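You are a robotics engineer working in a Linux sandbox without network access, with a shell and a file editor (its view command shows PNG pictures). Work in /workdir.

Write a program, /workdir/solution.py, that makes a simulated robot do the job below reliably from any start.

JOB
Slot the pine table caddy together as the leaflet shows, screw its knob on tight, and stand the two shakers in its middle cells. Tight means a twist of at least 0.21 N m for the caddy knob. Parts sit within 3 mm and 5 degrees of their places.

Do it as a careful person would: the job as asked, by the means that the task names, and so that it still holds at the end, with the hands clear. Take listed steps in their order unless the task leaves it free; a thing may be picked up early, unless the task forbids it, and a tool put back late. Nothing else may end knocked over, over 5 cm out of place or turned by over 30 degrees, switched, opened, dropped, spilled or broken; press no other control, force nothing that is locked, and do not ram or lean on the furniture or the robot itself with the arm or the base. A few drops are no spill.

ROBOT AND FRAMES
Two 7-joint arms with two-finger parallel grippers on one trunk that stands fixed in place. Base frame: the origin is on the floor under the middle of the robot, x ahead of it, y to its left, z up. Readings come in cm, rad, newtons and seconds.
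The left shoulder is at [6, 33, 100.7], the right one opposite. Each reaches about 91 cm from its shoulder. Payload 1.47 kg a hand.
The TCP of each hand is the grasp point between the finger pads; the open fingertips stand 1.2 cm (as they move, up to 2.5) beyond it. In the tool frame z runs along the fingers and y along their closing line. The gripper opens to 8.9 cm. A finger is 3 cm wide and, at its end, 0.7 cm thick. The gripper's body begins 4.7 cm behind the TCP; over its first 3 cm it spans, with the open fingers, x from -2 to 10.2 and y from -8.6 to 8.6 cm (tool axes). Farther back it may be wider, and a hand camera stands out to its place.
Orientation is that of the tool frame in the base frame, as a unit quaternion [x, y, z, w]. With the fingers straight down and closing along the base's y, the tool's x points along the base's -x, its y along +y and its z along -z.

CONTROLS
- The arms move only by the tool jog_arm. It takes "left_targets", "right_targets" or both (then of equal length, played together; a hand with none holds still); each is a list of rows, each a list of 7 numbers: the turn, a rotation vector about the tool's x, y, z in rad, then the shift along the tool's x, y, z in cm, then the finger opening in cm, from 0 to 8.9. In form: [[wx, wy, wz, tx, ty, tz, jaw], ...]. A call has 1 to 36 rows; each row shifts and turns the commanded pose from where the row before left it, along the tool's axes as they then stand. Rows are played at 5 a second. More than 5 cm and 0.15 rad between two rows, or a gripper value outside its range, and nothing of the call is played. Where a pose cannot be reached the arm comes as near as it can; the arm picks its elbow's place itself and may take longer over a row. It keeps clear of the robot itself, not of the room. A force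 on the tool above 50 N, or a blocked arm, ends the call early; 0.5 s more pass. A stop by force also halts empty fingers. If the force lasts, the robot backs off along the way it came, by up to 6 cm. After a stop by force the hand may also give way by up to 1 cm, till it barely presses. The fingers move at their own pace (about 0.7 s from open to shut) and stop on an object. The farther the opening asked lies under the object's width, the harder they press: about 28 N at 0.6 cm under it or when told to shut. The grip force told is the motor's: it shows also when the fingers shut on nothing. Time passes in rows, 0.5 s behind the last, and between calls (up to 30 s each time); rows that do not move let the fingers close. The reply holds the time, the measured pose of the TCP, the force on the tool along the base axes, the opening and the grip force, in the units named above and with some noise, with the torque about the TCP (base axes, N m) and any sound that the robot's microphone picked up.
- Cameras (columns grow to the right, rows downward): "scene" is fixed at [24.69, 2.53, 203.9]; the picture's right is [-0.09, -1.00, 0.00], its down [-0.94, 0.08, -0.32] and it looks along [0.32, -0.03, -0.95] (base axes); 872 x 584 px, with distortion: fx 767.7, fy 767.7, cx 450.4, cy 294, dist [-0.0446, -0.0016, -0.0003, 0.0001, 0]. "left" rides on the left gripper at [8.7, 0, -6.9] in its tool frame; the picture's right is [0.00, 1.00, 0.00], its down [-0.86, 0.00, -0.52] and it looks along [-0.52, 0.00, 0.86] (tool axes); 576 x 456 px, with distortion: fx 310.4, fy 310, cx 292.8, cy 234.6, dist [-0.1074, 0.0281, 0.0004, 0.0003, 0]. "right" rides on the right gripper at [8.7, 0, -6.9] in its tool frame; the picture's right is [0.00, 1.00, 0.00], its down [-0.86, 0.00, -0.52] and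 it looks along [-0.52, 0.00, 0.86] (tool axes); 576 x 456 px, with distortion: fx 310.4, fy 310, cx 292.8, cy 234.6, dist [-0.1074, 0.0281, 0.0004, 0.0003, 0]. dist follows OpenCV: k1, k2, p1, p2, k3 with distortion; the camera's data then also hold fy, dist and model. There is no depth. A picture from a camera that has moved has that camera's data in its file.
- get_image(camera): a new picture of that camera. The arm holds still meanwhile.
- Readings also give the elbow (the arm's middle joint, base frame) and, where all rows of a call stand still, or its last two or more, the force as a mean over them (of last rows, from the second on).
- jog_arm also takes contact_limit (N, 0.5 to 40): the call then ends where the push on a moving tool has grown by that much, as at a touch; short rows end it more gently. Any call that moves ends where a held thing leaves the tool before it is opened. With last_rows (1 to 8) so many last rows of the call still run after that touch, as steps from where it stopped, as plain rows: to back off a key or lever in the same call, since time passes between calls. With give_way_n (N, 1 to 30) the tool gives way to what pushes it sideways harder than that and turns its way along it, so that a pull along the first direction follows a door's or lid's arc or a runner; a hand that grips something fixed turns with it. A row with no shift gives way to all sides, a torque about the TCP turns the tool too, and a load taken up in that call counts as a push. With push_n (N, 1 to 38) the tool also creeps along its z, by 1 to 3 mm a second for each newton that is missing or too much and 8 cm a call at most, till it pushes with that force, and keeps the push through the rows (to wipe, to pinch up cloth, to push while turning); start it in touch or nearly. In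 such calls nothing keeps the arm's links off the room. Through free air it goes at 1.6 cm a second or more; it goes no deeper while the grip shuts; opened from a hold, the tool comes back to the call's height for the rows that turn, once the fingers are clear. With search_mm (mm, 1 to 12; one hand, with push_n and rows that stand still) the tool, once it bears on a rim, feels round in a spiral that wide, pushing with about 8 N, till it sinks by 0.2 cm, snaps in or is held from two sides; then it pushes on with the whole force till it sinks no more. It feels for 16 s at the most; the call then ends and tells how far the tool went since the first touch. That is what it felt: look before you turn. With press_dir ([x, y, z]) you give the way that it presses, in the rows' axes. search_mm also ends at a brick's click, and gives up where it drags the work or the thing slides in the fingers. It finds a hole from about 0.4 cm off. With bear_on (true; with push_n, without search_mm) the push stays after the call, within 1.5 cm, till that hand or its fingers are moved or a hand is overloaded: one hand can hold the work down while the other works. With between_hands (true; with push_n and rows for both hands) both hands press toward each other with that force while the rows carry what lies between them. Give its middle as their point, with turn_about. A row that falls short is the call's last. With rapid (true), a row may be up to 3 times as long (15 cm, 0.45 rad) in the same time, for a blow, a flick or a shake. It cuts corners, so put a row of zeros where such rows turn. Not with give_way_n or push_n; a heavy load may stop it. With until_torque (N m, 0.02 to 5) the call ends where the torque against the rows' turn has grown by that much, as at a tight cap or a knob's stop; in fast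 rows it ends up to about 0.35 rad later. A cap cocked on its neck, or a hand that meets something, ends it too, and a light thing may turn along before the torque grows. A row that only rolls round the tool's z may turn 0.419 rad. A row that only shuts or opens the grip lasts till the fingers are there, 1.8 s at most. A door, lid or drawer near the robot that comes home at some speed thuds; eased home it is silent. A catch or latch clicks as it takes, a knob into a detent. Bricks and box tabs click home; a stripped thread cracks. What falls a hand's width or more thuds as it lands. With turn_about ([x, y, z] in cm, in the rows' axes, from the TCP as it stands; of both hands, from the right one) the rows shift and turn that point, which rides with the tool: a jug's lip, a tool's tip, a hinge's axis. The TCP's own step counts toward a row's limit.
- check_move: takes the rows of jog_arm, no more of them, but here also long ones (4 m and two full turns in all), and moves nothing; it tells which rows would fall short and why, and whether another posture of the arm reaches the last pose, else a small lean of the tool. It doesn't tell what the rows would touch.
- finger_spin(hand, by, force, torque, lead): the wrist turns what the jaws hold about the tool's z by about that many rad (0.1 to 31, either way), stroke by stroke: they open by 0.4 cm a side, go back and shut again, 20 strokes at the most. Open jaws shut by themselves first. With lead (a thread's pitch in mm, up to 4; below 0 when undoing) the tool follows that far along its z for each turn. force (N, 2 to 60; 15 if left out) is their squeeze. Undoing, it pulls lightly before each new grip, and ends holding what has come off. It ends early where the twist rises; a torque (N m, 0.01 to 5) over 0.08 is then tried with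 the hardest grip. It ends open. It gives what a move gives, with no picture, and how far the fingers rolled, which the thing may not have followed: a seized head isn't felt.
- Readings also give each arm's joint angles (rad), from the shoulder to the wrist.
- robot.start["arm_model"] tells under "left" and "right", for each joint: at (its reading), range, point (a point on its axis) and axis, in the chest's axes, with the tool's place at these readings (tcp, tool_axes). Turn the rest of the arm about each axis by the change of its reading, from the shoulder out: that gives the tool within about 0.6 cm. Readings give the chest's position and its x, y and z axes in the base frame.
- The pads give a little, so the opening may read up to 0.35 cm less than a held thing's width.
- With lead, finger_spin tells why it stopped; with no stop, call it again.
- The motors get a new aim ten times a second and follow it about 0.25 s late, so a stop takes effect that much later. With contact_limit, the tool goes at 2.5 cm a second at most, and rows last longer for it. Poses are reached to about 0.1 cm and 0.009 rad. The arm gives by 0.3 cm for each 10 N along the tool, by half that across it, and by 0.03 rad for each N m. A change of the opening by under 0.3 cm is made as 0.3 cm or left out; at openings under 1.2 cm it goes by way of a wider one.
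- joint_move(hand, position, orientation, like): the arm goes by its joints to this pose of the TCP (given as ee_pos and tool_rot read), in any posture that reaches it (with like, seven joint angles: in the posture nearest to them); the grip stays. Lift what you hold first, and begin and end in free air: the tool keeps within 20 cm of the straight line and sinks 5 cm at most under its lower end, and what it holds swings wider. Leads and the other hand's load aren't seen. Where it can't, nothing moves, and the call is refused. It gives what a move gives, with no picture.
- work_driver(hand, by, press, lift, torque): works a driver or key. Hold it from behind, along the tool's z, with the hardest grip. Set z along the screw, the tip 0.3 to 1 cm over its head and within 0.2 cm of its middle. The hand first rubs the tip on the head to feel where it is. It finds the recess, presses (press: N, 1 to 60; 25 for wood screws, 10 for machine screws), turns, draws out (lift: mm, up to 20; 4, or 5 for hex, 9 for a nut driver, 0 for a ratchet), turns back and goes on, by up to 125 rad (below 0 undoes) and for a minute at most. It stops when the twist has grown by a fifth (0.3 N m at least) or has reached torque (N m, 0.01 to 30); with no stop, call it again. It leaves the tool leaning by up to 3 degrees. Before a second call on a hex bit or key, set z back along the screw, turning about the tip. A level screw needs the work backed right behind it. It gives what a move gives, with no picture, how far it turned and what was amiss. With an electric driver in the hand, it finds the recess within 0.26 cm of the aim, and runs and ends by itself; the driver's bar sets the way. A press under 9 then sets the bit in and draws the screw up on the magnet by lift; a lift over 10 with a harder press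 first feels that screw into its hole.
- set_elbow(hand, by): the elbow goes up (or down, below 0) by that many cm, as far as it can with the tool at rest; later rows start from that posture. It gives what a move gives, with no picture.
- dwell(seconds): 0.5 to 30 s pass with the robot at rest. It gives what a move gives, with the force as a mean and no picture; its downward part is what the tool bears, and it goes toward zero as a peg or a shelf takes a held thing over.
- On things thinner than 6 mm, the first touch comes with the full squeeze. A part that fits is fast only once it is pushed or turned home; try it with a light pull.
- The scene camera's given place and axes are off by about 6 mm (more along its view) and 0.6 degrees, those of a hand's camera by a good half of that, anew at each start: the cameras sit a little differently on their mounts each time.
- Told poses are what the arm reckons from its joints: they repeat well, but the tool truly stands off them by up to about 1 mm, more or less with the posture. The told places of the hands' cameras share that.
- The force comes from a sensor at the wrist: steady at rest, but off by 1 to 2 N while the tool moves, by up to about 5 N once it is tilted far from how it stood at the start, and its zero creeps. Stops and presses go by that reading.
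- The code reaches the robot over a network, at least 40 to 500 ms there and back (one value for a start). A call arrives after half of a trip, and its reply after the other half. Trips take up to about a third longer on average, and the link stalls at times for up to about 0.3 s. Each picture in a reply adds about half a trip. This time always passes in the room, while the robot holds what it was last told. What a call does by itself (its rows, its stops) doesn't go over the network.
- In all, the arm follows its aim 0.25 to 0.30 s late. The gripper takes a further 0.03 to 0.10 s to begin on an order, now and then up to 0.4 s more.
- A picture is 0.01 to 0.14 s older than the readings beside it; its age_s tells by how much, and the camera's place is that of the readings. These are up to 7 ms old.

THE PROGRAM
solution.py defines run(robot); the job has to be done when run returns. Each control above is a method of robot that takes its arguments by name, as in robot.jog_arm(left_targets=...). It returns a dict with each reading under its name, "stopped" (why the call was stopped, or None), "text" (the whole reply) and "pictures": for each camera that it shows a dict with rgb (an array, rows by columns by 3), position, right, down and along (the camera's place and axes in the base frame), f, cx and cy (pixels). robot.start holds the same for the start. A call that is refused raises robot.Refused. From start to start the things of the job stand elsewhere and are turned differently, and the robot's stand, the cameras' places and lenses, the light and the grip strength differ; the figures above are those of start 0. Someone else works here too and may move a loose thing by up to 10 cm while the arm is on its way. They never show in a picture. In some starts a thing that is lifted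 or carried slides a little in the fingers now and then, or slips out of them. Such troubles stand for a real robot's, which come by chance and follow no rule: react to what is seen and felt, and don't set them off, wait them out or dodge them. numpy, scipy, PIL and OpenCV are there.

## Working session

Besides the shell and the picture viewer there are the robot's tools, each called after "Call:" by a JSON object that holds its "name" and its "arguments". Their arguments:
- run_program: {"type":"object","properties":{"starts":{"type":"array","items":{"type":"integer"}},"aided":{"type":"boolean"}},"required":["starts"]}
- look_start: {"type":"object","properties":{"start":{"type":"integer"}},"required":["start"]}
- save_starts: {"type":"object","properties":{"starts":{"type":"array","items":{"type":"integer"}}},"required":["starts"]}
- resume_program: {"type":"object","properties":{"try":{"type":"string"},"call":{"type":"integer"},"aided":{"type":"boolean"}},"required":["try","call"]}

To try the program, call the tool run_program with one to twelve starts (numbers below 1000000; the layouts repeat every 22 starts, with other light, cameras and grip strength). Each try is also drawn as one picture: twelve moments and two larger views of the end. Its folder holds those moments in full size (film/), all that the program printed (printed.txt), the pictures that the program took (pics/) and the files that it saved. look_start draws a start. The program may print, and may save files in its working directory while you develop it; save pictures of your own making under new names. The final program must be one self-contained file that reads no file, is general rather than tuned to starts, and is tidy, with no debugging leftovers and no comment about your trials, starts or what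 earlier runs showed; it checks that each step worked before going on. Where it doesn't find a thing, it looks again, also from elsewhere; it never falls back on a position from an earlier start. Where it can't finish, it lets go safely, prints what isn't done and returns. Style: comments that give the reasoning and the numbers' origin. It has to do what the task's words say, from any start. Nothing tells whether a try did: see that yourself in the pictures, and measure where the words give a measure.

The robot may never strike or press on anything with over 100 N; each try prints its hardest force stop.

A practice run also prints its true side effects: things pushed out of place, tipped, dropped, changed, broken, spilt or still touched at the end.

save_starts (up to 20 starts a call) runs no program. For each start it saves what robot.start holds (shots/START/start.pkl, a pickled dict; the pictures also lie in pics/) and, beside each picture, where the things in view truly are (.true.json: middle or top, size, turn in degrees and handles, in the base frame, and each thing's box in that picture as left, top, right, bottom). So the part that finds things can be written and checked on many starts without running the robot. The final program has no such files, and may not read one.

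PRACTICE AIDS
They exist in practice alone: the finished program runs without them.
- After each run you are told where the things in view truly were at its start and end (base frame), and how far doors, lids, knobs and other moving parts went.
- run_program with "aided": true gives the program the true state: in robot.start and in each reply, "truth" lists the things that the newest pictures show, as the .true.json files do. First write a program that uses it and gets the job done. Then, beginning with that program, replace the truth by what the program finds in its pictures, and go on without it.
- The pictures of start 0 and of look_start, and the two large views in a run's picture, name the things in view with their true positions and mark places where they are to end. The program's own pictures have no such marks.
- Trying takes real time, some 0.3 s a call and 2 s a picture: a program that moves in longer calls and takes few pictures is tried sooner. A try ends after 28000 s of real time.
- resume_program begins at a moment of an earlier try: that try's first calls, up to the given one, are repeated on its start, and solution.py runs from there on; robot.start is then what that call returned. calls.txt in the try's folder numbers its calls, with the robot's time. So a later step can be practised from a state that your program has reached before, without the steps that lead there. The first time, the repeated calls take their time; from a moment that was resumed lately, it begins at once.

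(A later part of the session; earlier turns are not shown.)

```bash
cd /workdir; mkdir -p dev; cat > dev/summ.py <<'E'
import json,pickle,numpy as np
for s in range(40):
    t=json.load(open(f'shots/{s}/pics/000_scene.true.json'))['things']
    d=pickle.load(open(f'shots/{s}/start.pkl','rb'))
    p=d['pictures']['scene']
    print(s,'chest',d['chest position'],'cam',p['position'],p['along'],p['f'],p['rgb'].shape,'L',d['left_ee_pos'],'R',d['right_ee_pos'])
    if s<24:
      for x in t: print('     ',x['name'],x['centre'],x['size'],x['yaw'],x['tilt'],x['foot_top_z'])
E
python3 dev/summ.py
```

```text
0 chest [-0.02, 0.02, 100.7] cam [ 24.69   2.53 203.9 ] [ 0.3205 -0.0281 -0.9468] 767.7 (584, 872, 3) L [44.09, 67.86, 100.53] R [35.06, -60.58, 106.48]
      caddy floor [73.5, 6.7, 79.7] [24.0, 17.0, 10.1] -21.0 0 [74.7, 84.8]
      side rail [70.1, 30.4, 78.0] [24.0, 0.8, 5.6] -1.0 0 [75.2, 80.8]
      side rail [70.0, 24.4, 78.0] [24.0, 0.8, 5.6] -1.0 0 [75.2, 80.8]
      cross board [75.0, -13.1, 78.2] [17.0, 0.8, 6.0] -1.0 0 [75.2, 81.2]
      cross board [74.9, -18.3, 78.2] [17.0, 0.8, 6.0] -1.0 0 [75.2, 81.2]
      cross board [74.8, -23.5, 78.2] [17.0, 0.8, 6.0] -1.0 0 [75.2, 81.2]
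      cross board [74.7, -28.7, 78.2] [17.0, 0.8, 6.0] -1.0 0 [75.2, 81.2]
      middle rail [70.2, 36.4, 78.8] [24.0, 1.4, 7.2] -1.0 0 [75.2, 82.4]
      salt shaker [58.6, -11.6, 79.5] [4.0, 4.0, 9.6] 143.0 0 [74.7, 84.3]
      pepper shaker [70.2, -37.5, 78.3] [4.0, 4.0, 9.6] 163.0 0 [73.5, 83.1]
      caddy knob [52.9, 15.2, 75.5] [3.1, 3.1, 7.2] 176.0 101 [73.1, 78.0]
1 chest [0.02, 0.02, 100.71] cam [ 36.01 143.64 207.53] [ 0.1702 -0.7523 -0.6365] 767.7 (584, 872, 3) L [37.79, 57.33, 109.99] R [38.66, -25.4, 109.82]
      caddy floor [71.9, 3.8, 79.7] [24.0, 17.0, 10.1] 85.0 0 [74.7, 84.8]
      side rail [69.5, 27.6, 78.0] [24.0, 0.8, 5.6] 0.0 0 [75.2, 80.8]
      side rail [69.6, 21.6, 78.0] [24.0, 0.8, 5.6] 0.0 0 [75.2, 80.8]
      cross board [75.4, -15.7, 78.2] [17.0, 0.8, 6.0] 0.0 0 [75.2, 81.2]
      cross board [75.4, -20.9, 78.2] [17.0, 0.8, 6.0] 0.0 0 [75.2, 81.2]
      cross board [75.5, -26.1, 78.2] [17.0, 0.8, 6.0] 0.0 0 [75.2, 81.2]
      cross board [75.5, -31.3, 78.2] [17.0, 0.8, 6.0] 0.0 0 [75.2, 81.2]
      middle rail [69.5, 33.6, 78.8] [24.0, 1.4, 7.2] 0.0 0 [75.2, 82.4]
      salt shaker [63.3, -14.8, 79.5] [4.0, 4.0, 9.6] 9.0 0 [74.7, 84.3]
      pepper shaker [68.2, -43.0, 75.4] [4.0, 4.0, 9.6] -152.0 92 [73.0, 77.8]
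      caddy knob [50.6, -10.6, 74.9] [3.1, 3.1, 7.2] -158.0 87 [72.9, 76.9]
2 chest [-0.01, -0.02, 100.72] cam [ 26.73 154.82 192.6 ] [ 0.2038 -0.7995 -0.565 ] 767.7 (584, 872, 3) L [34.68, 60.98, 103.85] R [42.44, -18.46, 107.89]
      caddy floor [64.4, 13.8, 79.7] [24.0, 17.0, 10.1] 172.0 0 [74.7, 84.8]
      side rail [69.8, 33.7, 78.0] [24.0, 0.8, 5.6] -1.0 0 [75.2, 80.8]
      side rail [69.7, 27.7, 78.0] [24.0, 0.8, 5.6] -1.0 0 [75.2, 80.8]
      cross board [74.8, -9.8, 78.2] [17.0, 0.8, 6.0] -1.0 0 [75.2, 81.2]
      cross board [74.8, -15.0, 78.2] [17.0, 0.8, 6.0] -1.0 0 [75.2, 81.2]
      cross board [74.7, -20.2, 78.2] [17.0, 0.8, 6.0] -1.0 0 [75.2, 81.2]
      cross board [74.6, -25.4, 78.2] [17.0, 0.8, 6.0] -1.0 0 [75.2, 81.2]
      middle rail [69.9, 39.7, 78.8] [24.0, 1.4, 7.2] -1.0 0 [75.2, 82.4]
      salt shaker [61.0, -0.8, 79.5] [4.0, 4.0, 9.6] -84.0 0 [74.7, 84.3]
      pepper shaker [61.0, -14.0, 79.5] [4.0, 4.0, 9.6] -178.0 0 [74.7, 84.3]
      caddy knob [52.6, -4.3, 75.5] [3.1, 3.1, 7.2] 147.0 100 [73.4, 77.7]
3 chest [0.0, 0.01, 100.7] cam [ 29.84  98.65 218.07] [ 0.2292 -0.5836 -0.7791] 767.7 (584, 872, 3) L [44.34, 13.16, 105.75] R [37.16, -27.52, 112.24]
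      caddy floor [74.1, -0.4, 79.7] [24.0, 17.0, 10.1] -90.0 0 [74.7, 84.8]
      side rail [69.1, 25.6, 78.0] [24.0, 0.8, 5.6] 0.0 0 [75.2, 80.8]
      side rail [69.1, 19.6, 78.0] [24.0, 0.8, 5.6] 0.0 0 [75.2, 80.8]
      cross board [74.6, -17.8, 78.2] [17.0, 0.8, 6.0] 0.0 0 [75.2, 81.2]
      cross board [74.6, -23.0, 78.2] [17.0, 0.8, 6.0] 0.0 0 [75.2, 81.2]
      cross board [74.6, -28.2, 78.2] [17.0, 0.8, 6.0] 0.0 0 [75.2, 81.2]
      cross board [74.6, -33.4, 78.2] [17.0, 0.8, 6.0] 0.0 0 [75.2, 81.2]
      middle rail [69.1, 31.6, 78.8] [24.0, 1.4, 7.2] 0.0 0 [75.2, 82.4]
      salt shaker [60.1, -12.6, 79.5] [4.0, 4.0, 9.6] 130.0 0 [74.7, 84.3]
      pepper shaker [56.0, -35.5, 79.5] [4.0, 4.0, 9.6] 107.0 0 [74.7, 84.3]
      caddy knob [57.7, -27.0, 76.1] [3.1, 3.1, 7.2] -4.0 86 [74.3, 77.9]
      long board rack [69.1, 25.6, 75.7] [15.6, 19.0, 2.1] -90.0 0 [74.7, 76.8]
      green cutting board [69.1, -0.4, 74.1] [72.0, 33.0, 1.2] -90.0 0 [73.5, 74.7]
4 chest [0.0, 0.02, 100.7] cam [ 41.78 146.52 177.2 ] [ 0.1615 -0.8269 -0.5387] 767.7 (584, 872, 3) L [43.09, 16.9, 103.58] R [35.05, -17.5, 111.63]
      caddy floor [72.8, 7.3, 79.7] [24.0, 17.0, 10.1] -90.0 0 [74.7, 84.8]
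      side rail [67.7, 33.2, 78.0] [24.0, 0.8, 5.6] 0.0 0 [75.2, 80.8]
      side rail [67.7, 27.2, 78.0] [24.0, 0.8, 5.6] 0.0 0 [75.2, 80.8]
      cross board [73.3, -10.1, 78.2] [17.0, 0.8, 6.0] 0.0 0 [75.2, 81.2]
      cross board [73.3, -15.3, 78.2] [17.0, 0.8, 6.0] 0.0 0 [75.2, 81.2]
      cross board [73.3, -20.5, 78.2] [17.0, 0.8, 6.0] 0.0 0 [75.2, 81.2]
      cross board [73.3, -25.7, 78.2] [17.0, 0.8, 6.0] 0.0 0 [75.2, 81.2]
      middle rail [67.7, 39.2, 78.8] [24.0, 1.4, 7.2] 0.0 0 [75.2, 82.4]
      salt shaker [58.7, -3.4, 79.5] [4.0, 4.0, 9.6] 159.0 0 [74.7, 84.3]
      pepper shaker [58.9, -26.8, 79.5] [4.0, 4.0, 9.6] -164.0 0 [74.7, 84.3]
      caddy knob [55.9, 11.9, 76.1] [3.1, 3.1, 7.2] 155.0 86 [74.3, 77.9]
      green cutting board [67.8, 7.2, 74.1] [72.0, 33.0, 1.2] -90.0 0 [73.5, 74.7]
      long board rack [67.7, 33.2, 75.7] [15.6, 19.0, 2.1] -90.0 0 [74.7, 76.8]
5 chest [-0.01, -0.0, 100.7] cam [ 46.75   2.5  183.81] [ 0.2     0.0696 -0.9773] 695.5 (584, 872, 3) L [36.26, 14.68, 108.02] R [35.57, -16.39, 109.94]
      caddy floor [75.2, 17.7, 79.7] [24.0, 17.0, 10.1] -8.0 0 [74.7, 84.8]
      side rail [68.9, 38.8, 78.0] [24.0, 0.8, 5.6] -1.0 0 [75.2, 80.8]
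      side rail [68.8, 32.8, 78.0] [24.0, 0.8, 5.6] -1.0 0 [75.2, 80.8]
      cross board [73.5, -4.7, 78.2] [17.0, 0.8, 6.0] -1.0 0 [75.2, 81.2]
      cross board [73.4, -9.9, 78.2] [17.0, 0.8, 6.0] -1.0 0 [75.2, 81.2]
      cross board [73.3, -15.1, 78.2] [17.0, 0.8, 6.0] -1.0 0 [75.2, 81.2]
      cross board [73.2, -20.3, 78.2] [17.0, 0.8, 6.0] -1.0 0 [75.2, 81.2]
      middle rail [69.0, 44.8, 78.8] [24.0, 1.4, 7.2] -1.0 0 [75.2, 82.4]
      salt shaker [70.4, 3.3, 79.5] [4.0, 4.0, 9.6] -150.0 0 [74.7, 84.3]
      pepper shaker [55.1, -0.9, 79.5] [4.0, 4.0, 9.6] 167.0 0 [74.7, 84.3]
      caddy knob [51.9, -30.1, 74.9] [3.1, 3.1, 7.2] -42.0 86 [73.1, 76.7]
6 chest [-0.0, -0.02, 100.7] cam [ 45.88  29.72 192.37] [ 0.1496 -0.2862 -0.9464] 553.7 (584, 872, 3) L [43.21, 16.63, 103.96] R [35.13, -60.57, 106.56]
      caddy floor [70.5, 6.8, 79.7] [24.0, 17.0, 10.1] -9.0 0 [74.7, 84.8]
      side rail [69.0, 35.0, 78.0] [24.0, 0.8, 5.6] 0.0 0 [75.2, 80.8]
      side rail [69.0, 29.0, 78.0] [24.0, 0.8, 5.6] 0.0 0 [75.2, 80.8]
      cross board [74.5, -8.4, 78.2] [17.0, 0.8, 6.0] 0.0 0 [75.2, 81.2]
      cross board [74.5, -13.6, 78.2] [17.0, 0.8, 6.0] 0.0 0 [75.2, 81.2]
      cross board [74.5, -18.8, 78.2] [17.0, 0.8, 6.0] 0.0 0 [75.2, 81.2]
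      cross board [74.5, -24.0, 78.2] [17.0, 0.8, 6.0] 0.0 0 [75.2, 81.2]
      middle rail [69.0, 41.0, 78.8] [24.0, 1.4, 7.2] 0.0 0 [75.2, 82.4]
      salt shaker [59.0, -11.0, 79.5] [4.0, 4.0, 9.6] -90.0 0 [74.7, 84.3]
      pepper shaker [66.4, -30.2, 78.3] [4.0, 4.0, 9.6] 167.0 0 [73.5, 83.1]
      caddy knob [52.3, 1.9, 75.5] [3.1, 3.1, 7.2] -178.0 100 [73.4, 77.7]
      green cutting board [69.0, 9.0, 74.1] [72.0, 33.0, 1.2] -90.0 0 [73.5, 74.7]
      long board rack [69.0, 35.0, 75.7] [15.6, 19.0, 2.1] -90.0 0 [74.7, 76.8]
7 chest [0.01, 0.02, 100.68] cam [ 13.56 139.74 204.47] [ 0.2876 -0.714  -0.6383] 767.7 (584, 872, 3) L [35.88, 59.65, 105.02] R [35.23, -17.07, 109.95]
      caddy floor [71.7, 13.5, 79.7] [24.0, 17.0, 10.1] -2.0 0 [74.7, 84.8]
      side rail [69.8, 35.3, 78.0] [24.0, 0.8, 5.6] 0.0 0 [75.2, 80.8]
      side rail [69.8, 29.3, 78.0] [24.0, 0.8, 5.6] 0.0 0 [75.2, 80.8]
      cross board [75.5, -8.0, 78.2] [17.0, 0.8, 6.0] 0.0 0 [75.2, 81.2]
      cross board [75.6, -13.2, 78.2] [17.0, 0.8, 6.0] 0.0 0 [75.2, 81.2]
      cross board [75.6, -18.4, 78.2] [17.0, 0.8, 6.0] 0.0 0 [75.2, 81.2]
      cross board [75.6, -23.6, 78.2] [17.0, 0.8, 6.0] 0.0 0 [75.2, 81.2]
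      middle rail [69.8, 41.3, 78.8] [24.0, 1.4, 7.2] 0.0 0 [75.2, 82.4]
      salt shaker [59.2, -5.8, 79.5] [4.0, 4.0, 9.6] -11.0 0 [74.7, 84.3]
      pepper shaker [62.4, -18.9, 79.5] [4.0, 4.0, 9.6] 83.0 0 [74.7, 84.3]
      caddy knob [62.3, -24.9, 76.1] [3.1, 3.1, 7.2] -60.0 85 [74.0, 78.2]
8 chest [0.01, -0.0, 100.69] cam [ 18.28 115.71 207.46] [ 0.3082 -0.6556 -0.6893] 767.7 (584, 872, 3) L [38.29, 8.25, 108.65] R [31.52, -63.86, 106.67]
      caddy floor [74.2, -0.1, 79.7] [24.0, 17.0, 10.1] -91.0 0 [74.7, 84.8]
      side rail [69.7, 26.0, 78.0] [24.0, 0.8, 5.6] -1.0 0 [75.2, 80.8]
      side rail [69.6, 20.0, 78.0] [24.0, 0.8, 5.6] -1.0 0 [75.2, 80.8]
      cross board [74.4, -17.5, 78.2] [17.0, 0.8, 6.0] -1.0 0 [75.2, 81.2]
      cross board [74.3, -22.7, 78.2] [17.0, 0.8, 6.0] -1.0 0 [75.2, 81.2]
      cross board [74.2, -27.9, 78.2] [17.0, 0.8, 6.0] -1.0 0 [75.2, 81.2]
      cross board [74.1, -33.1, 78.2] [17.0, 0.8, 6.0] -1.0 0 [75.2, 81.2]
      middle rail [69.8, 32.0, 78.8] [24.0, 1.4, 7.2] -1.0 0 [75.2, 82.4]
      salt shaker [58.8, -19.8, 79.5] [4.0, 4.0, 9.6] -91.0 0 [74.7, 84.3]
      pepper shaker [61.7, -40.7, 78.3] [4.0, 4.0, 9.6] -105.0 0 [73.5, 83.1]
      caddy knob [54.0, -6.5, 76.1] [3.1, 3.1, 7.2] 84.0 86 [74.3, 77.9]
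9 chest [0.0, -0.0, 100.7] cam [ 43.63  95.03 211.97] [ 0.1557 -0.5412 -0.8263] 767.7 (584, 872, 3) L [31.42, 63.9, 109.74] R [38.63, -56.14, 112.41]
      caddy floor [74.2, 12.8, 79.7] [24.0, 17.0, 10.1] -90.0 0 [74.7, 84.8]
      side rail [69.3, 38.8, 78.0] [24.0, 0.8, 5.6] 0.0 0 [75.2, 80.8]
      side rail [69.3, 32.8, 78.0] [24.0, 0.8, 5.6] 0.0 0 [75.2, 80.8]
      cross board [74.6, -4.7, 78.2] [17.0, 0.8, 6.0] 0.0 0 [75.2, 81.2]
      cross board [74.6, -9.9, 78.2] [17.0, 0.8, 6.0] 0.0 0 [75.2, 81.2]
      cross board [74.5, -15.1, 78.2] [17.0, 0.8, 6.0] 0.0 0 [75.2, 81.2]
      cross board [74.5, -20.3, 78.2] [17.0, 0.8, 6.0] 0.0 0 [75.2, 81.2]
      middle rail [69.3, 44.8, 78.8] [24.0, 1.4, 7.2] 0.0 0 [75.2, 82.4]
      salt shaker [59.2, 10.2, 79.5] [4.0, 4.0, 9.6] 98.0 0 [74.7, 84.3]
      pepper shaker [53.6, -6.4, 79.5] [4.0, 4.0, 9.6] 98.0 0 [74.7, 84.3]
      caddy knob [58.2, 26.0, 76.1] [3.1, 3.1, 7.2] 17.0 86 [74.3, 77.9]
10 chest [-0.0, 0.01, 100.71] cam [ 35.95  34.91 201.91] [ 0.2507 -0.2119 -0.9446] 767.7 (584, 872, 3) L [32.19, 63.26, 113.36] R [38.09, -56.99, 105.86]
      caddy floor [74.1, 14.4, 79.7] [24.0, 17.0, 10.1] -92.0 0 [74.7, 84.8]
      side rail [69.8, 40.5, 78.0] [24.0, 0.8, 5.6] -2.0 0 [75.2, 80.8]
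      side rail [69.7, 34.5, 78.0] [24.0, 0.8, 5.6] -2.0 0 [75.2, 80.8]
      cross board [74.1, -3.0, 78.2] [17.0, 0.8, 6.0] -2.0 0 [75.2, 81.2]
      cross board [74.0, -8.2, 78.2] [17.0, 0.8, 6.0] -2.0 0 [75.2, 81.2]
      cross board [73.9, -13.4, 78.2] [17.0, 0.8, 6.0] -2.0 0 [75.2, 81.2]
      cross board [73.7, -18.6, 78.2] [17.0, 0.8, 6.0] -2.0 0 [75.2, 81.2]
      middle rail [70.0, 46.5, 78.8] [24.0, 1.4, 7.2] -2.0 0 [75.2, 82.4]
      salt shaker [60.7, -1.7, 79.5] [4.0, 4.0, 9.6] 11.0 0 [74.7, 84.3]
      pepper shaker [57.9, -10.2, 79.5] [4.0, 4.0, 9.6] 121.0 0 [74.7, 84.3]
      caddy knob [55.6, 17.7, 76.1] [3.1, 3.1, 7.2] 120.0 86 [74.3, 77.9]
11 chest [0.01, 0.0, 100.68] cam [ 46.32 -11.51 189.81] [ 0.1974  0.1243 -0.9724] 685.6 (584, 872, 3) L [45.85, 65.77, 108.44] R [41.29, -20.91, 105.48]
      caddy floor [68.3, 11.6, 79.7] [24.0, 17.0, 10.1] 177.0 0 [74.7, 84.8]
      side rail [69.2, 32.4, 78.0] [24.0, 0.8, 5.6] 0.0 0 [75.2, 80.8]
      side rail [69.2, 26.4, 78.0] [24.0, 0.8, 5.6] 0.0 0 [75.2, 80.8]
      cross board [74.9, -11.0, 78.2] [17.0, 0.8, 6.0] 0.0 0 [75.2, 81.2]
      cross board [75.0, -16.2, 78.2] [17.0, 0.8, 6.0] 0.0 0 [75.2, 81.2]
      cross board [75.0, -21.4, 78.2] [17.0, 0.8, 6.0] 0.0 0 [75.2, 81.2]
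      cross board [75.0, -26.6, 78.2] [17.0, 0.8, 6.0] 0.0 0 [75.2, 81.2]
      middle rail [69.2, 38.4, 78.8] [24.0, 1.4, 7.2] 0.0 0 [75.2, 82.4]
      salt shaker [62.2, -7.5, 79.5] [4.0, 4.0, 9.6] -170.0 0 [74.7, 84.3]
      pepper shaker [63.9, -32.4, 78.3] [4.0, 4.0, 9.6] 50.0 0 [73.5, 83.1]
      caddy knob [56.6, -29.9, 75.5] [3.1, 3.1, 7.2] -119.0 101 [73.1, 78.0]
12 chest [0.0, -0.01, 100.7] cam [ 30.16   4.1  193.98] [ 0.2834 -0.0037 -0.959 ] 767.7 (584, 872, 3) L [37.14, 12.37, 107.62] R [34.39, -61.24, 110.77]
      caddy floor [74.0, 9.0, 79.7] [24.0, 17.0, 10.1] -90.0 0 [74.7, 84.8]
      side rail [69.0, 35.0, 78.0] [24.0, 0.8, 5.6] 0.0 0 [75.2, 80.8]
      side rail [69.0, 29.0, 78.0] [24.0, 0.8, 5.6] 0.0 0 [75.2, 80.8]
      cross board [74.5, -8.4, 78.2] [17.0, 0.8, 6.0] 0.0 0 [75.2, 81.2]
      cross board [74.5, -13.6, 78.2] [17.0, 0.8, 6.0] 0.0 0 [75.2, 81.2]
      cross board [74.5, -18.8, 78.2] [17.0, 0.8, 6.0] 0.0 0 [75.2, 81.2]
      cross board [74.5, -24.0, 78.2] [17.0, 0.8, 6.0] 0.0 0 [75.2, 81.2]
      middle rail [69.0, 41.0, 78.8] [24.0, 1.4, 7.2] 0.0 0 [75.2, 82.4]
      salt shaker [59.7, -1.4, 79.5] [4.0, 4.0, 9.6] -142.0 0 [74.7, 84.3]
      pepper shaker [65.7, -30.5, 78.3] [4.0, 4.0, 9.6] -33.0 0 [73.5, 83.1]
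      caddy knob [56.3, -23.6, 76.1] [3.1, 3.1, 7.2] 118.0 86 [74.3, 77.9]
13 chest [0.0, 0.01, 100.7] cam [  4.64  63.46 218.65] [ 0.3941 -0.3731 -0.8399] 767.7 (584, 872, 3) L [34.57, 61.02, 113.38] R [44.63, -67.19, 104.28]
      caddy floor [73.4, 9.3, 79.7] [24.0, 17.0, 10.1] -91.0 0 [74.7, 84.8]
      side rail [68.9, 35.4, 78.0] [24.0, 0.8, 5.6] -1.0 0 [75.2, 80.8]
      side rail [68.8, 29.4, 78.0] [24.0, 0.8, 5.6] -1.0 0 [75.2, 80.8]
      cross board [73.5, -8.1, 78.2] [17.0, 0.8, 6.0] -1.0 0 [75.2, 81.2]
      cross board [73.4, -13.3, 78.2] [17.0, 0.8, 6.0] -1.0 0 [75.2, 81.2]
      cross board [73.3, -18.5, 78.2] [17.0, 0.8, 6.0] -1.0 0 [75.2, 81.2]
      cross board [73.2, -23.7, 78.2] [17.0, 0.8, 6.0] -1.0 0 [75.2, 81.2]
      middle rail [69.1, 41.4, 78.8] [24.0, 1.4, 7.2] -1.0 0 [75.2, 82.4]
      salt shaker [58.0, 5.4, 79.5] [4.0, 4.0, 9.6] 166.0 0 [74.7, 84.3]
      pepper shaker [57.7, -24.9, 79.5] [4.0, 4.0, 9.6] 37.0 0 [74.7, 84.3]
      caddy knob [54.9, -3.8, 76.1] [3.1, 3.1, 7.2] 107.0 86 [74.3, 77.9]
14 chest [0.0, -0.0, 100.69] cam [ 51.8  -21.67 174.74] [ 0.1477  0.2285 -0.9623] 583.1 (584, 872, 3) L [44.34, 13.29, 105.11] R [40.18, -22.94, 109.74]
      caddy floor [65.8, 9.3, 79.7] [24.0, 17.0, 10.1] -87.0 0 [74.7, 84.8]
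      side rail [69.0, 35.0, 78.0] [24.0, 0.8, 5.6] 0.0 0 [75.2, 80.8]
      side rail [69.0, 29.0, 78.0] [24.0, 0.8, 5.6] 0.0 0 [75.2, 80.8]
      cross board [74.5, -8.4, 78.2] [17.0, 0.8, 6.0] 0.0 0 [75.2, 81.2]
      cross board [74.5, -13.6, 78.2] [17.0, 0.8, 6.0] 0.0 0 [75.2, 81.2]
      cross board [74.5, -18.8, 78.2] [17.0, 0.8, 6.0] 0.0 0 [75.2, 81.2]
      cross board [74.5, -24.0, 78.2] [17.0, 0.8, 6.0] 0.0 0 [75.2, 81.2]
      middle rail [69.0, 41.0, 78.8] [24.0, 1.4, 7.2] 0.0 0 [75.2, 82.4]
      salt shaker [59.0, -11.0, 79.5] [4.0, 4.0, 9.6] -90.0 0 [74.7, 84.3]
      pepper shaker [59.0, -26.2, 79.5] [4.0, 4.0, 9.6] 46.0 0 [74.7, 84.3]
      caddy knob [51.3, -18.5, 75.6] [3.1, 3.1, 7.2] -140.0 101 [72.8, 78.4]
      green cutting board [69.0, 9.0, 74.1] [72.0, 33.0, 1.2] -90.0 0 [73.5, 74.7]
      long board rack [69.0, 35.0, 75.7] [15.6, 19.0, 2.1] -90.0 0 [74.7, 76.8]
15 chest [0.01, -0.02, 100.69] cam [ 45.94  -4.38 180.2 ] [ 0.1983 -0.0443 -0.9791] 695.9 (584, 872, 3) L [38.69, 6.66, 109.32] R [37.7, -26.8, 111.89]
      caddy floor [74.2, -3.1, 79.7] [24.0, 17.0, 10.1] -89.0 0 [74.7, 84.8]
      side rail [68.6, 22.8, 78.0] [24.0, 0.8, 5.6] 1.0 0 [75.2, 80.8]
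      side rail [68.7, 16.8, 78.0] [24.0, 0.8, 5.6] 1.0 0 [75.2, 80.8]
      cross board [75.0, -20.4, 78.2] [17.0, 0.8, 6.0] 1.0 0 [75.2, 81.2]
      cross board [75.1, -25.6, 78.2] [17.0, 0.8, 6.0] 1.0 0 [75.2, 81.2]
      cross board [75.2, -30.8, 78.2] [17.0, 0.8, 6.0] 1.0 0 [75.2, 81.2]
      cross board [75.3, -36.0, 78.2] [17.0, 0.8, 6.0] 1.0 0 [75.2, 81.2]
      middle rail [68.5, 28.8, 78.8] [24.0, 1.4, 7.2] 1.0 0 [75.2, 82.4]
      salt shaker [58.5, -18.0, 79.5] [4.0, 4.0, 9.6] -137.0 0 [74.7, 84.3]
      pepper shaker [61.4, -41.5, 78.3] [4.0, 4.0, 9.6] 4.0 0 [73.5, 83.1]
      caddy knob [55.4, -4.3, 76.1] [3.1, 3.1, 7.2] 61.0 86 [74.3, 77.9]
16 chest [0.01, -0.0, 100.72] cam [ 47.45  18.94 177.26] [ 0.2029 -0.1867 -0.9612] 636.6 (584, 872, 3) L [36.45, 14.32, 107.92] R [41.96, -19.48, 107.46]
      caddy floor [73.4, 8.0, 79.7] [24.0, 17.0, 10.1] 86.0 0 [74.7, 84.8]
      side rail [70.5, 32.9, 78.0] [24.0, 0.8, 5.6] -1.0 0 [75.2, 80.8]
      side rail [70.4, 26.9, 78.0] [24.0, 0.8, 5.6] -1.0 0 [75.2, 80.8]
      cross board [75.3, -10.6, 78.2] [17.0, 0.8, 6.0] -1.0 0 [75.2, 81.2]
      cross board [75.3, -15.8, 78.2] [17.0, 0.8, 6.0] -1.0 0 [75.2, 81.2]
      cross board [75.2, -21.0, 78.2] [17.0, 0.8, 6.0] -1.0 0 [75.2, 81.2]
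      cross board [75.1, -26.2, 78.2] [17.0, 0.8, 6.0] -1.0 0 [75.2, 81.2]
      middle rail [70.6, 38.9, 78.8] [24.0, 1.4, 7.2] -1.0 0 [75.2, 82.4]
      salt shaker [61.5, -11.2, 79.5] [4.0, 4.0, 9.6] -173.0 0 [74.7, 84.3]
      pepper shaker [53.5, -24.7, 79.5] [4.0, 4.0, 9.6] -129.0 0 [74.7, 84.3]
      caddy knob [56.2, 11.0, 76.1] [3.1, 3.1, 7.2] -134.0 86 [74.3, 77.9]
17 chest [-0.0, 0.01, 100.7] cam [ 34.78  33.45 202.89] [ 0.2288 -0.3262 -0.9172] 618.2 (584, 872, 3) L [33.02, 62.58, 110.08] R [46.56, -64.92, 111.32]
      caddy floor [74.8, 14.3, 79.7] [24.0, 17.0, 10.1] -7.0 0 [74.7, 84.8]
      side rail [71.1, 35.2, 78.0] [24.0, 0.8, 5.6] -2.0 0 [75.2, 80.8]
      side rail [70.9, 29.2, 78.0] [24.0, 0.8, 5.6] -2.0 0 [75.2, 80.8]
      cross board [75.0, -8.4, 78.2] [17.0, 0.8, 6.0] -2.0 0 [75.2, 81.2]
      cross board [74.8, -13.6, 78.2] [17.0, 0.8, 6.0] -2.0 0 [75.2, 81.2]
      cross board [74.6, -18.8, 78.2] [17.0, 0.8, 6.0] -2.0 0 [75.2, 81.2]
      cross board [74.4, -24.0, 78.2] [17.0, 0.8, 6.0] -2.0 0 [75.2, 81.2]
      middle rail [71.3, 41.2, 78.8] [24.0, 1.4, 7.2] -2.0 0 [75.2, 82.4]
      salt shaker [60.8, 0.3, 79.5] [4.0, 4.0, 9.6] 65.0 0 [74.7, 84.3]
      pepper shaker [77.0, -33.1, 78.3] [4.0, 4.0, 9.6] 103.0 0 [73.5, 83.1]
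      caddy knob [58.3, 19.7, 76.1] [3.1, 3.1, 7.2] 57.0 86 [74.3, 77.9]
18 chest [-0.0, 0.01, 100.68] cam [ 41.87   6.05 188.82] [ 0.2089 -0.0182 -0.9778] 763.9 (584, 872, 3) L [46.87, 64.47, 111.73] R [40.29, -22.79, 104.72]
      caddy floor [65.3, 3.2, 79.7] [24.0, 17.0, 10.1] -1.0 0 [74.7, 84.8]
      side rail [71.1, 34.1, 78.0] [24.0, 0.8, 5.6] -2.0 0 [75.2, 80.8]
      side rail [70.9, 28.1, 78.0] [24.0, 0.8, 5.6] -2.0 0 [75.2, 80.8]
      cross board [75.0, -9.5, 78.2] [17.0, 0.8, 6.0] -2.0 0 [75.2, 81.2]
      cross board [74.8, -14.7, 78.2] [17.0, 0.8, 6.0] -2.0 0 [75.2, 81.2]
      cross board [74.6, -19.9, 78.2] [17.0, 0.8, 6.0] -2.0 0 [75.2, 81.2]
      cross board [74.4, -25.1, 78.2] [17.0, 0.8, 6.0] -2.0 0 [75.2, 81.2]
      middle rail [71.3, 40.1, 78.8] [24.0, 1.4, 7.2] -2.0 0 [75.2, 82.4]
      salt shaker [59.4, -11.5, 79.5] [4.0, 4.0, 9.6] -92.0 0 [74.7, 84.3]
      pepper shaker [54.1, -20.5, 79.5] [4.0, 4.0, 9.6] -145.0 0 [74.7, 84.3]
      caddy knob [61.9, -26.9, 76.1] [3.1, 3.1, 7.2] 9.0 86 [74.3, 77.9]
19 chest [-0.02, 0.02, 100.69] cam [  9.02  89.16 203.26] [ 0.3723 -0.5616 -0.7389] 767.7 (584, 872, 3) L [33.75, 61.88, 110.09] R [45.69, -66.01, 109.25]
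      caddy floor [74.0, 9.0, 79.7] [24.0, 17.0, 10.1] -90.0 0 [74.7, 84.8]
      side rail [69.0, 35.0, 78.0] [24.0, 0.8, 5.6] 0.0 0 [75.2, 80.8]
      side rail [69.0, 29.0, 78.0] [24.0, 0.8, 5.6] 0.0 0 [75.2, 80.8]
      cross board [74.5, -8.4, 78.2] [17.0, 0.8, 6.0] 0.0 0 [75.2, 81.2]
      cross board [74.5, -13.6, 78.2] [17.0, 0.8, 6.0] 0.0 0 [75.2, 81.2]
      cross board [74.5, -18.8, 78.2] [17.0, 0.8, 6.0] 0.0 0 [75.2, 81.2]
      cross board [74.5, -24.0, 78.2] [17.0, 0.8, 6.0] 0.0 0 [75.2, 81.2]
      middle rail [69.0, 41.0, 78.8] [24.0, 1.4, 7.2] 0.0 0 [75.2, 82.4]
      salt shaker [59.9, -6.2, 79.5] [4.0, 4.0, 9.6] 47.0 0 [74.7, 84.3]
      pepper shaker [53.4, -22.6, 79.5] [4.0, 4.0, 9.6] -137.0 0 [74.7, 84.3]
      caddy knob [57.8, 23.2, 76.1] [3.1, 3.1, 7.2] -96.0 86 [74.3, 77.9]
20 chest [-0.01, 0.0, 100.7] cam [ 26.97  16.38 204.18] [ 0.323  -0.1071 -0.9403] 767.7 (584, 872, 3) L [33.95, 61.68, 109.85] R [45.44, -66.31, 107.46]
      caddy floor [65.5, 9.0, 79.7] [24.0, 17.0, 10.1] -12.0 0 [74.7, 84.8]
      side rail [69.2, 34.8, 78.0] [24.0, 0.8, 5.6] 0.0 0 [75.2, 80.8]
      side rail [69.2, 28.8, 78.0] [24.0, 0.8, 5.6] 0.0 0 [75.2, 80.8]
      cross board [74.5, -8.6, 78.2] [17.0, 0.8, 6.0] 0.0 0 [75.2, 81.2]
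      cross board [74.4, -13.8, 78.2] [17.0, 0.8, 6.0] 0.0 0 [75.2, 81.2]
      cross board [74.4, -19.0, 78.2] [17.0, 0.8, 6.0] 0.0 0 [75.2, 81.2]
      cross board [74.4, -24.2, 78.2] [17.0, 0.8, 6.0] 0.0 0 [75.2, 81.2]
      middle rail [69.2, 40.8, 78.8] [24.0, 1.4, 7.2] 0.0 0 [75.2, 82.4]
      salt shaker [61.4, -11.3, 79.5] [4.0, 4.0, 9.6] -94.0 0 [74.7, 84.3]
      pepper shaker [53.3, -25.7, 79.5] [4.0, 4.0, 9.6] -125.0 0 [74.7, 84.3]
      caddy knob [56.7, 25.0, 76.1] [3.1, 3.1, 7.2] 0.0 86 [74.3, 77.9]
21 chest [0.01, -0.0, 100.71] cam [ 43.35  14.87 179.15] [ 0.2628 -0.1469 -0.9536] 686.2 (584, 872, 3) L [43.8, 14.89, 102.57] R [35.17, -17.31, 113.5]
      caddy floor [74.4, 9.9, 79.7] [24.0, 17.0, 10.1] 6.0 0 [74.7, 84.8]
      side rail [68.3, 35.5, 78.0] [24.0, 0.8, 5.6] 0.0 0 [75.2, 80.8]
      side rail [68.3, 29.5, 78.0] [24.0, 0.8, 5.6] 0.0 0 [75.2, 80.8]
      cross board [73.6, -7.9, 78.2] [17.0, 0.8, 6.0] 0.0 0 [75.2, 81.2]
      cross board [73.6, -13.1, 78.2] [17.0, 0.8, 6.0] 0.0 0 [75.2, 81.2]
      cross board [73.6, -18.3, 78.2] [17.0, 0.8, 6.0] 0.0 0 [75.2, 81.2]
      cross board [73.6, -23.5, 78.2] [17.0, 0.8, 6.0] 0.0 0 [75.2, 81.2]
      middle rail [68.3, 41.5, 78.8] [24.0, 1.4, 7.2] 0.0 0 [75.2, 82.4]
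      salt shaker [59.3, -3.9, 79.5] [4.0, 4.0, 9.6] 171.0 0 [74.7, 84.3]
      pepper shaker [57.1, -25.8, 79.5] [4.0, 4.0, 9.6] 12.0 0 [74.7, 84.3]
      caddy knob [53.0, -20.0, 76.1] [3.1, 3.1, 7.2] 174.0 85 [74.0, 78.2]
      green cutting board [68.2, 9.5, 74.1] [72.0, 33.0, 1.2] -90.0 0 [73.5, 74.7]
      long board rack [68.3, 35.5, 75.7] [15.6, 19.0, 2.1] -90.0 0 [74.7, 76.8]
22 chest [-0.0, 0.0, 100.7] cam [ 38.46  23.77 205.73] [ 0.2282 -0.1757 -0.9576] 767.7 (584, 872, 3) L [44.14, 67.78, 100.56] R [34.99, -60.65, 104.29]
      caddy floor [73.5, 6.7, 79.7] [24.0, 17.0, 10.1] -21.0 0 [74.7, 84.8]
      side rail [70.1, 30.4, 78.0] [24.0, 0.8, 5.6] -1.0 0 [75.2, 80.8]
      side rail [70.0, 24.4, 78.0] [24.0, 0.8, 5.6] -1.0 0 [75.2, 80.8]
      cross board [75.0, -13.1, 78.2] [17.0, 0.8, 6.0] -1.0 0 [75.2, 81.2]
      cross board [74.9, -18.3, 78.2] [17.0, 0.8, 6.0] -1.0 0 [75.2, 81.2]
      cross board [74.8, -23.5, 78.2] [17.0, 0.8, 6.0] -1.0 0 [75.2, 81.2]
      cross board [74.7, -28.7, 78.2] [17.0, 0.8, 6.0] -1.0 0 [75.2, 81.2]
      middle rail [70.2, 36.4, 78.8] [24.0, 1.4, 7.2] -1.0 0 [75.2, 82.4]
      salt shaker [58.6, -11.6, 79.5] [4.0, 4.0, 9.6] 143.0 0 [74.7, 84.3]
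      pepper shaker [70.2, -37.5, 78.3] [4.0, 4.0, 9.6] 163.0 0 [73.5, 83.1]
      caddy knob [52.9, 15.2, 75.5] [3.1, 3.1, 7.2] 176.0 101 [73.1, 78.0]
23 chest [0.0, -0.0, 100.71] cam [ 59.83  86.03 162.72] [-0.0017 -0.7204 -0.6936] 688.6 (584, 872, 3) L [37.78, 57.37, 108.36] R [41.06, -21.32, 104.86]
      caddy floor [71.9, 3.8, 79.7] [24.0, 17.0, 10.1] 85.0 0 [74.7, 84.8]
      side rail [69.5, 27.6, 78.0] [24.0, 0.8, 5.6] 0.0 0 [75.2, 80.8]
      side rail [69.6, 21.6, 78.0] [24.0, 0.8, 5.6] 0.0 0 [75.2, 80.8]
      cross board [75.4, -15.7, 78.2] [17.0, 0.8, 6.0] 0.0 0 [75.2, 81.2]
      cross board [75.4, -20.9, 78.2] [17.0, 0.8, 6.0] 0.0 0 [75.2, 81.2]
      cross board [75.5, -26.1, 78.2] [17.0, 0.8, 6.0] 0.0 0 [75.2, 81.2]
      cross board [75.5, -31.3, 78.2] [17.0, 0.8, 6.0] 0.0 0 [75.2, 81.2]
      middle rail [69.5, 33.6, 78.8] [24.0, 1.4, 7.2] 0.0 0 [75.2, 82.4]
      salt shaker [63.3, -14.8, 79.5] [4.0, 4.0, 9.6] 9.0 0 [74.7, 84.3]
      pepper shaker [68.2, -43.0, 75.4] [4.0, 4.0, 9.6] -152.0 92 [73.0, 77.8]
      caddy knob [50.6, -10.6, 74.9] [3.1, 3.1, 7.2] -158.0 87 [72.9, 76.9]
24 chest [-0.01, -0.01, 100.71] cam [ 48.2   80.86 173.62] [ 0.1384 -0.6399 -0.7559] 711.9 (584, 872, 3) L [34.68, 60.93, 108.35] R [44.6, -67.31, 100.46]
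25 chest [0.01, 0.01, 100.71] cam [ 44.37  90.42 199.79] [ 0.1631 -0.6137 -0.7725] 767.7 (584, 872, 3) L [39.25, 55.36, 104.61] R [43.85, -22.58, 108.31]
26 chest [-0.0, 0.0, 100.7] cam [ 24.77 154.17 160.24] [ 0.2636 -0.8624 -0.4322] 767.7 (584, 872, 3) L [45.46, 24.43, 106.65] R [35.85, -59.73, 108.58]
27 chest [-0.0, 0.0, 100.71] cam [ 26.19  51.49 220.15] [ 0.2769 -0.283  -0.9183] 767.7 (584, 872, 3) L [34.3, 61.32, 105.77] R [43.52, -15.82, 104.31]
28 chest [0.01, 0.0, 100.71] cam [ 55.88  82.01 170.18] [ 0.1147 -0.6432 -0.7571] 677.0 (584, 872, 3) L [44.09, 67.89, 100.53] R [36.19, -15.07, 108.66]
29 chest [0.0, -0.02, 100.71] cam [ 39.94  95.15 200.33] [ 0.1807 -0.5949 -0.7832] 767.7 (584, 872, 3) L [44.52, 67.37, 100.49] R [43.07, -16.97, 103.16]
30 chest [0.0, -0.01, 100.69] cam [ 24.5  -23.48 190.17] [ 0.3703  0.1443 -0.9177] 764.1 (584, 872, 3) L [45.5, 8.4, 104.43] R [31.51, -63.86, 103.17]
31 chest [-0.01, 0.01, 100.69] cam [ 55.71  82.44 178.39] [ 0.0925 -0.5959 -0.7977] 686.7 (584, 872, 3) L [31.44, 63.93, 110.51] R [38.62, -56.18, 108.87]
32 chest [-0.01, -0.01, 100.72] cam [ 28.82  30.59 198.92] [ 0.2334 -0.2908 -0.9279] 668.3 (584, 872, 3) L [32.18, 63.29, 103.19] R [38.08, -57.01, 112.6]
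33 chest [0.0, -0.01, 100.69] cam [ 38.77  13.38 192.15] [ 0.2481 -0.1163 -0.9617] 767.7 (584, 872, 3) L [45.92, 65.74, 110.82] R [34.25, -19.0, 110.53]
34 chest [-0.03, 0.01, 100.71] cam [ 22.15  93.81 196.1 ] [ 0.2962 -0.6151 -0.7307] 767.7 (584, 872, 3) L [44.93, 66.9, 103.68] R [40.91, -21.73, 104.28]
35 chest [0.0, -0.0, 100.69] cam [ 35.4   -6.77 208.47] [ 0.2395  0.0919 -0.9665] 767.7 (584, 872, 3) L [34.65, 61.02, 111.66] R [44.58, -67.22, 100.38]
36 chest [0.0, -0.01, 100.71] cam [ 23.04 -69.18 175.81] [ 0.3487  0.5828 -0.734 ] 767.7 (584, 872, 3) L [45.1, 66.69, 105.77] R [34.18, -61.35, 103.23]
37 chest [-0.0, 0.01, 100.71] cam [ 39.84 -26.5  188.72] [ 0.2436  0.1784 -0.9533] 678.7 (584, 872, 3) L [39.11, 55.51, 110.25] R [38.31, -25.89, 110.68]
38 chest [-0.02, -0.01, 100.71] cam [ 31.23 -20.48 206.04] [ 0.2722  0.1737 -0.9464] 767.7 (584, 872, 3) L [35.24, 60.37, 111.23] R [43.85, -68.09, 100.46]
39 chest [-0.01, 0.01, 100.7] cam [ 18.77 117.89 176.64] [ 0.325  -0.7333 -0.5972] 767.7 (584, 872, 3) L [32.99, 62.61, 106.52] R [46.44, -65.04, 104.66]
```

```bash
cd /workdir; python3 -c "
from PIL import Image
import pickle
for k in range(2):
  M=Image.new('RGB',(654*3,438*4))
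  for i in range(12):
    s=k*12+i
    d=pickle.load(open(f'shots/{s}/start.pkl','rb'))
    im=Image.fromarray(d['pictures']['scene']['rgb']).resize((654,438))
    M.paste(im,((i%3)*654,(i//3)*438))
  M.save(f'/tmp/m{k}.png')
"
```

```text
(no output)
```

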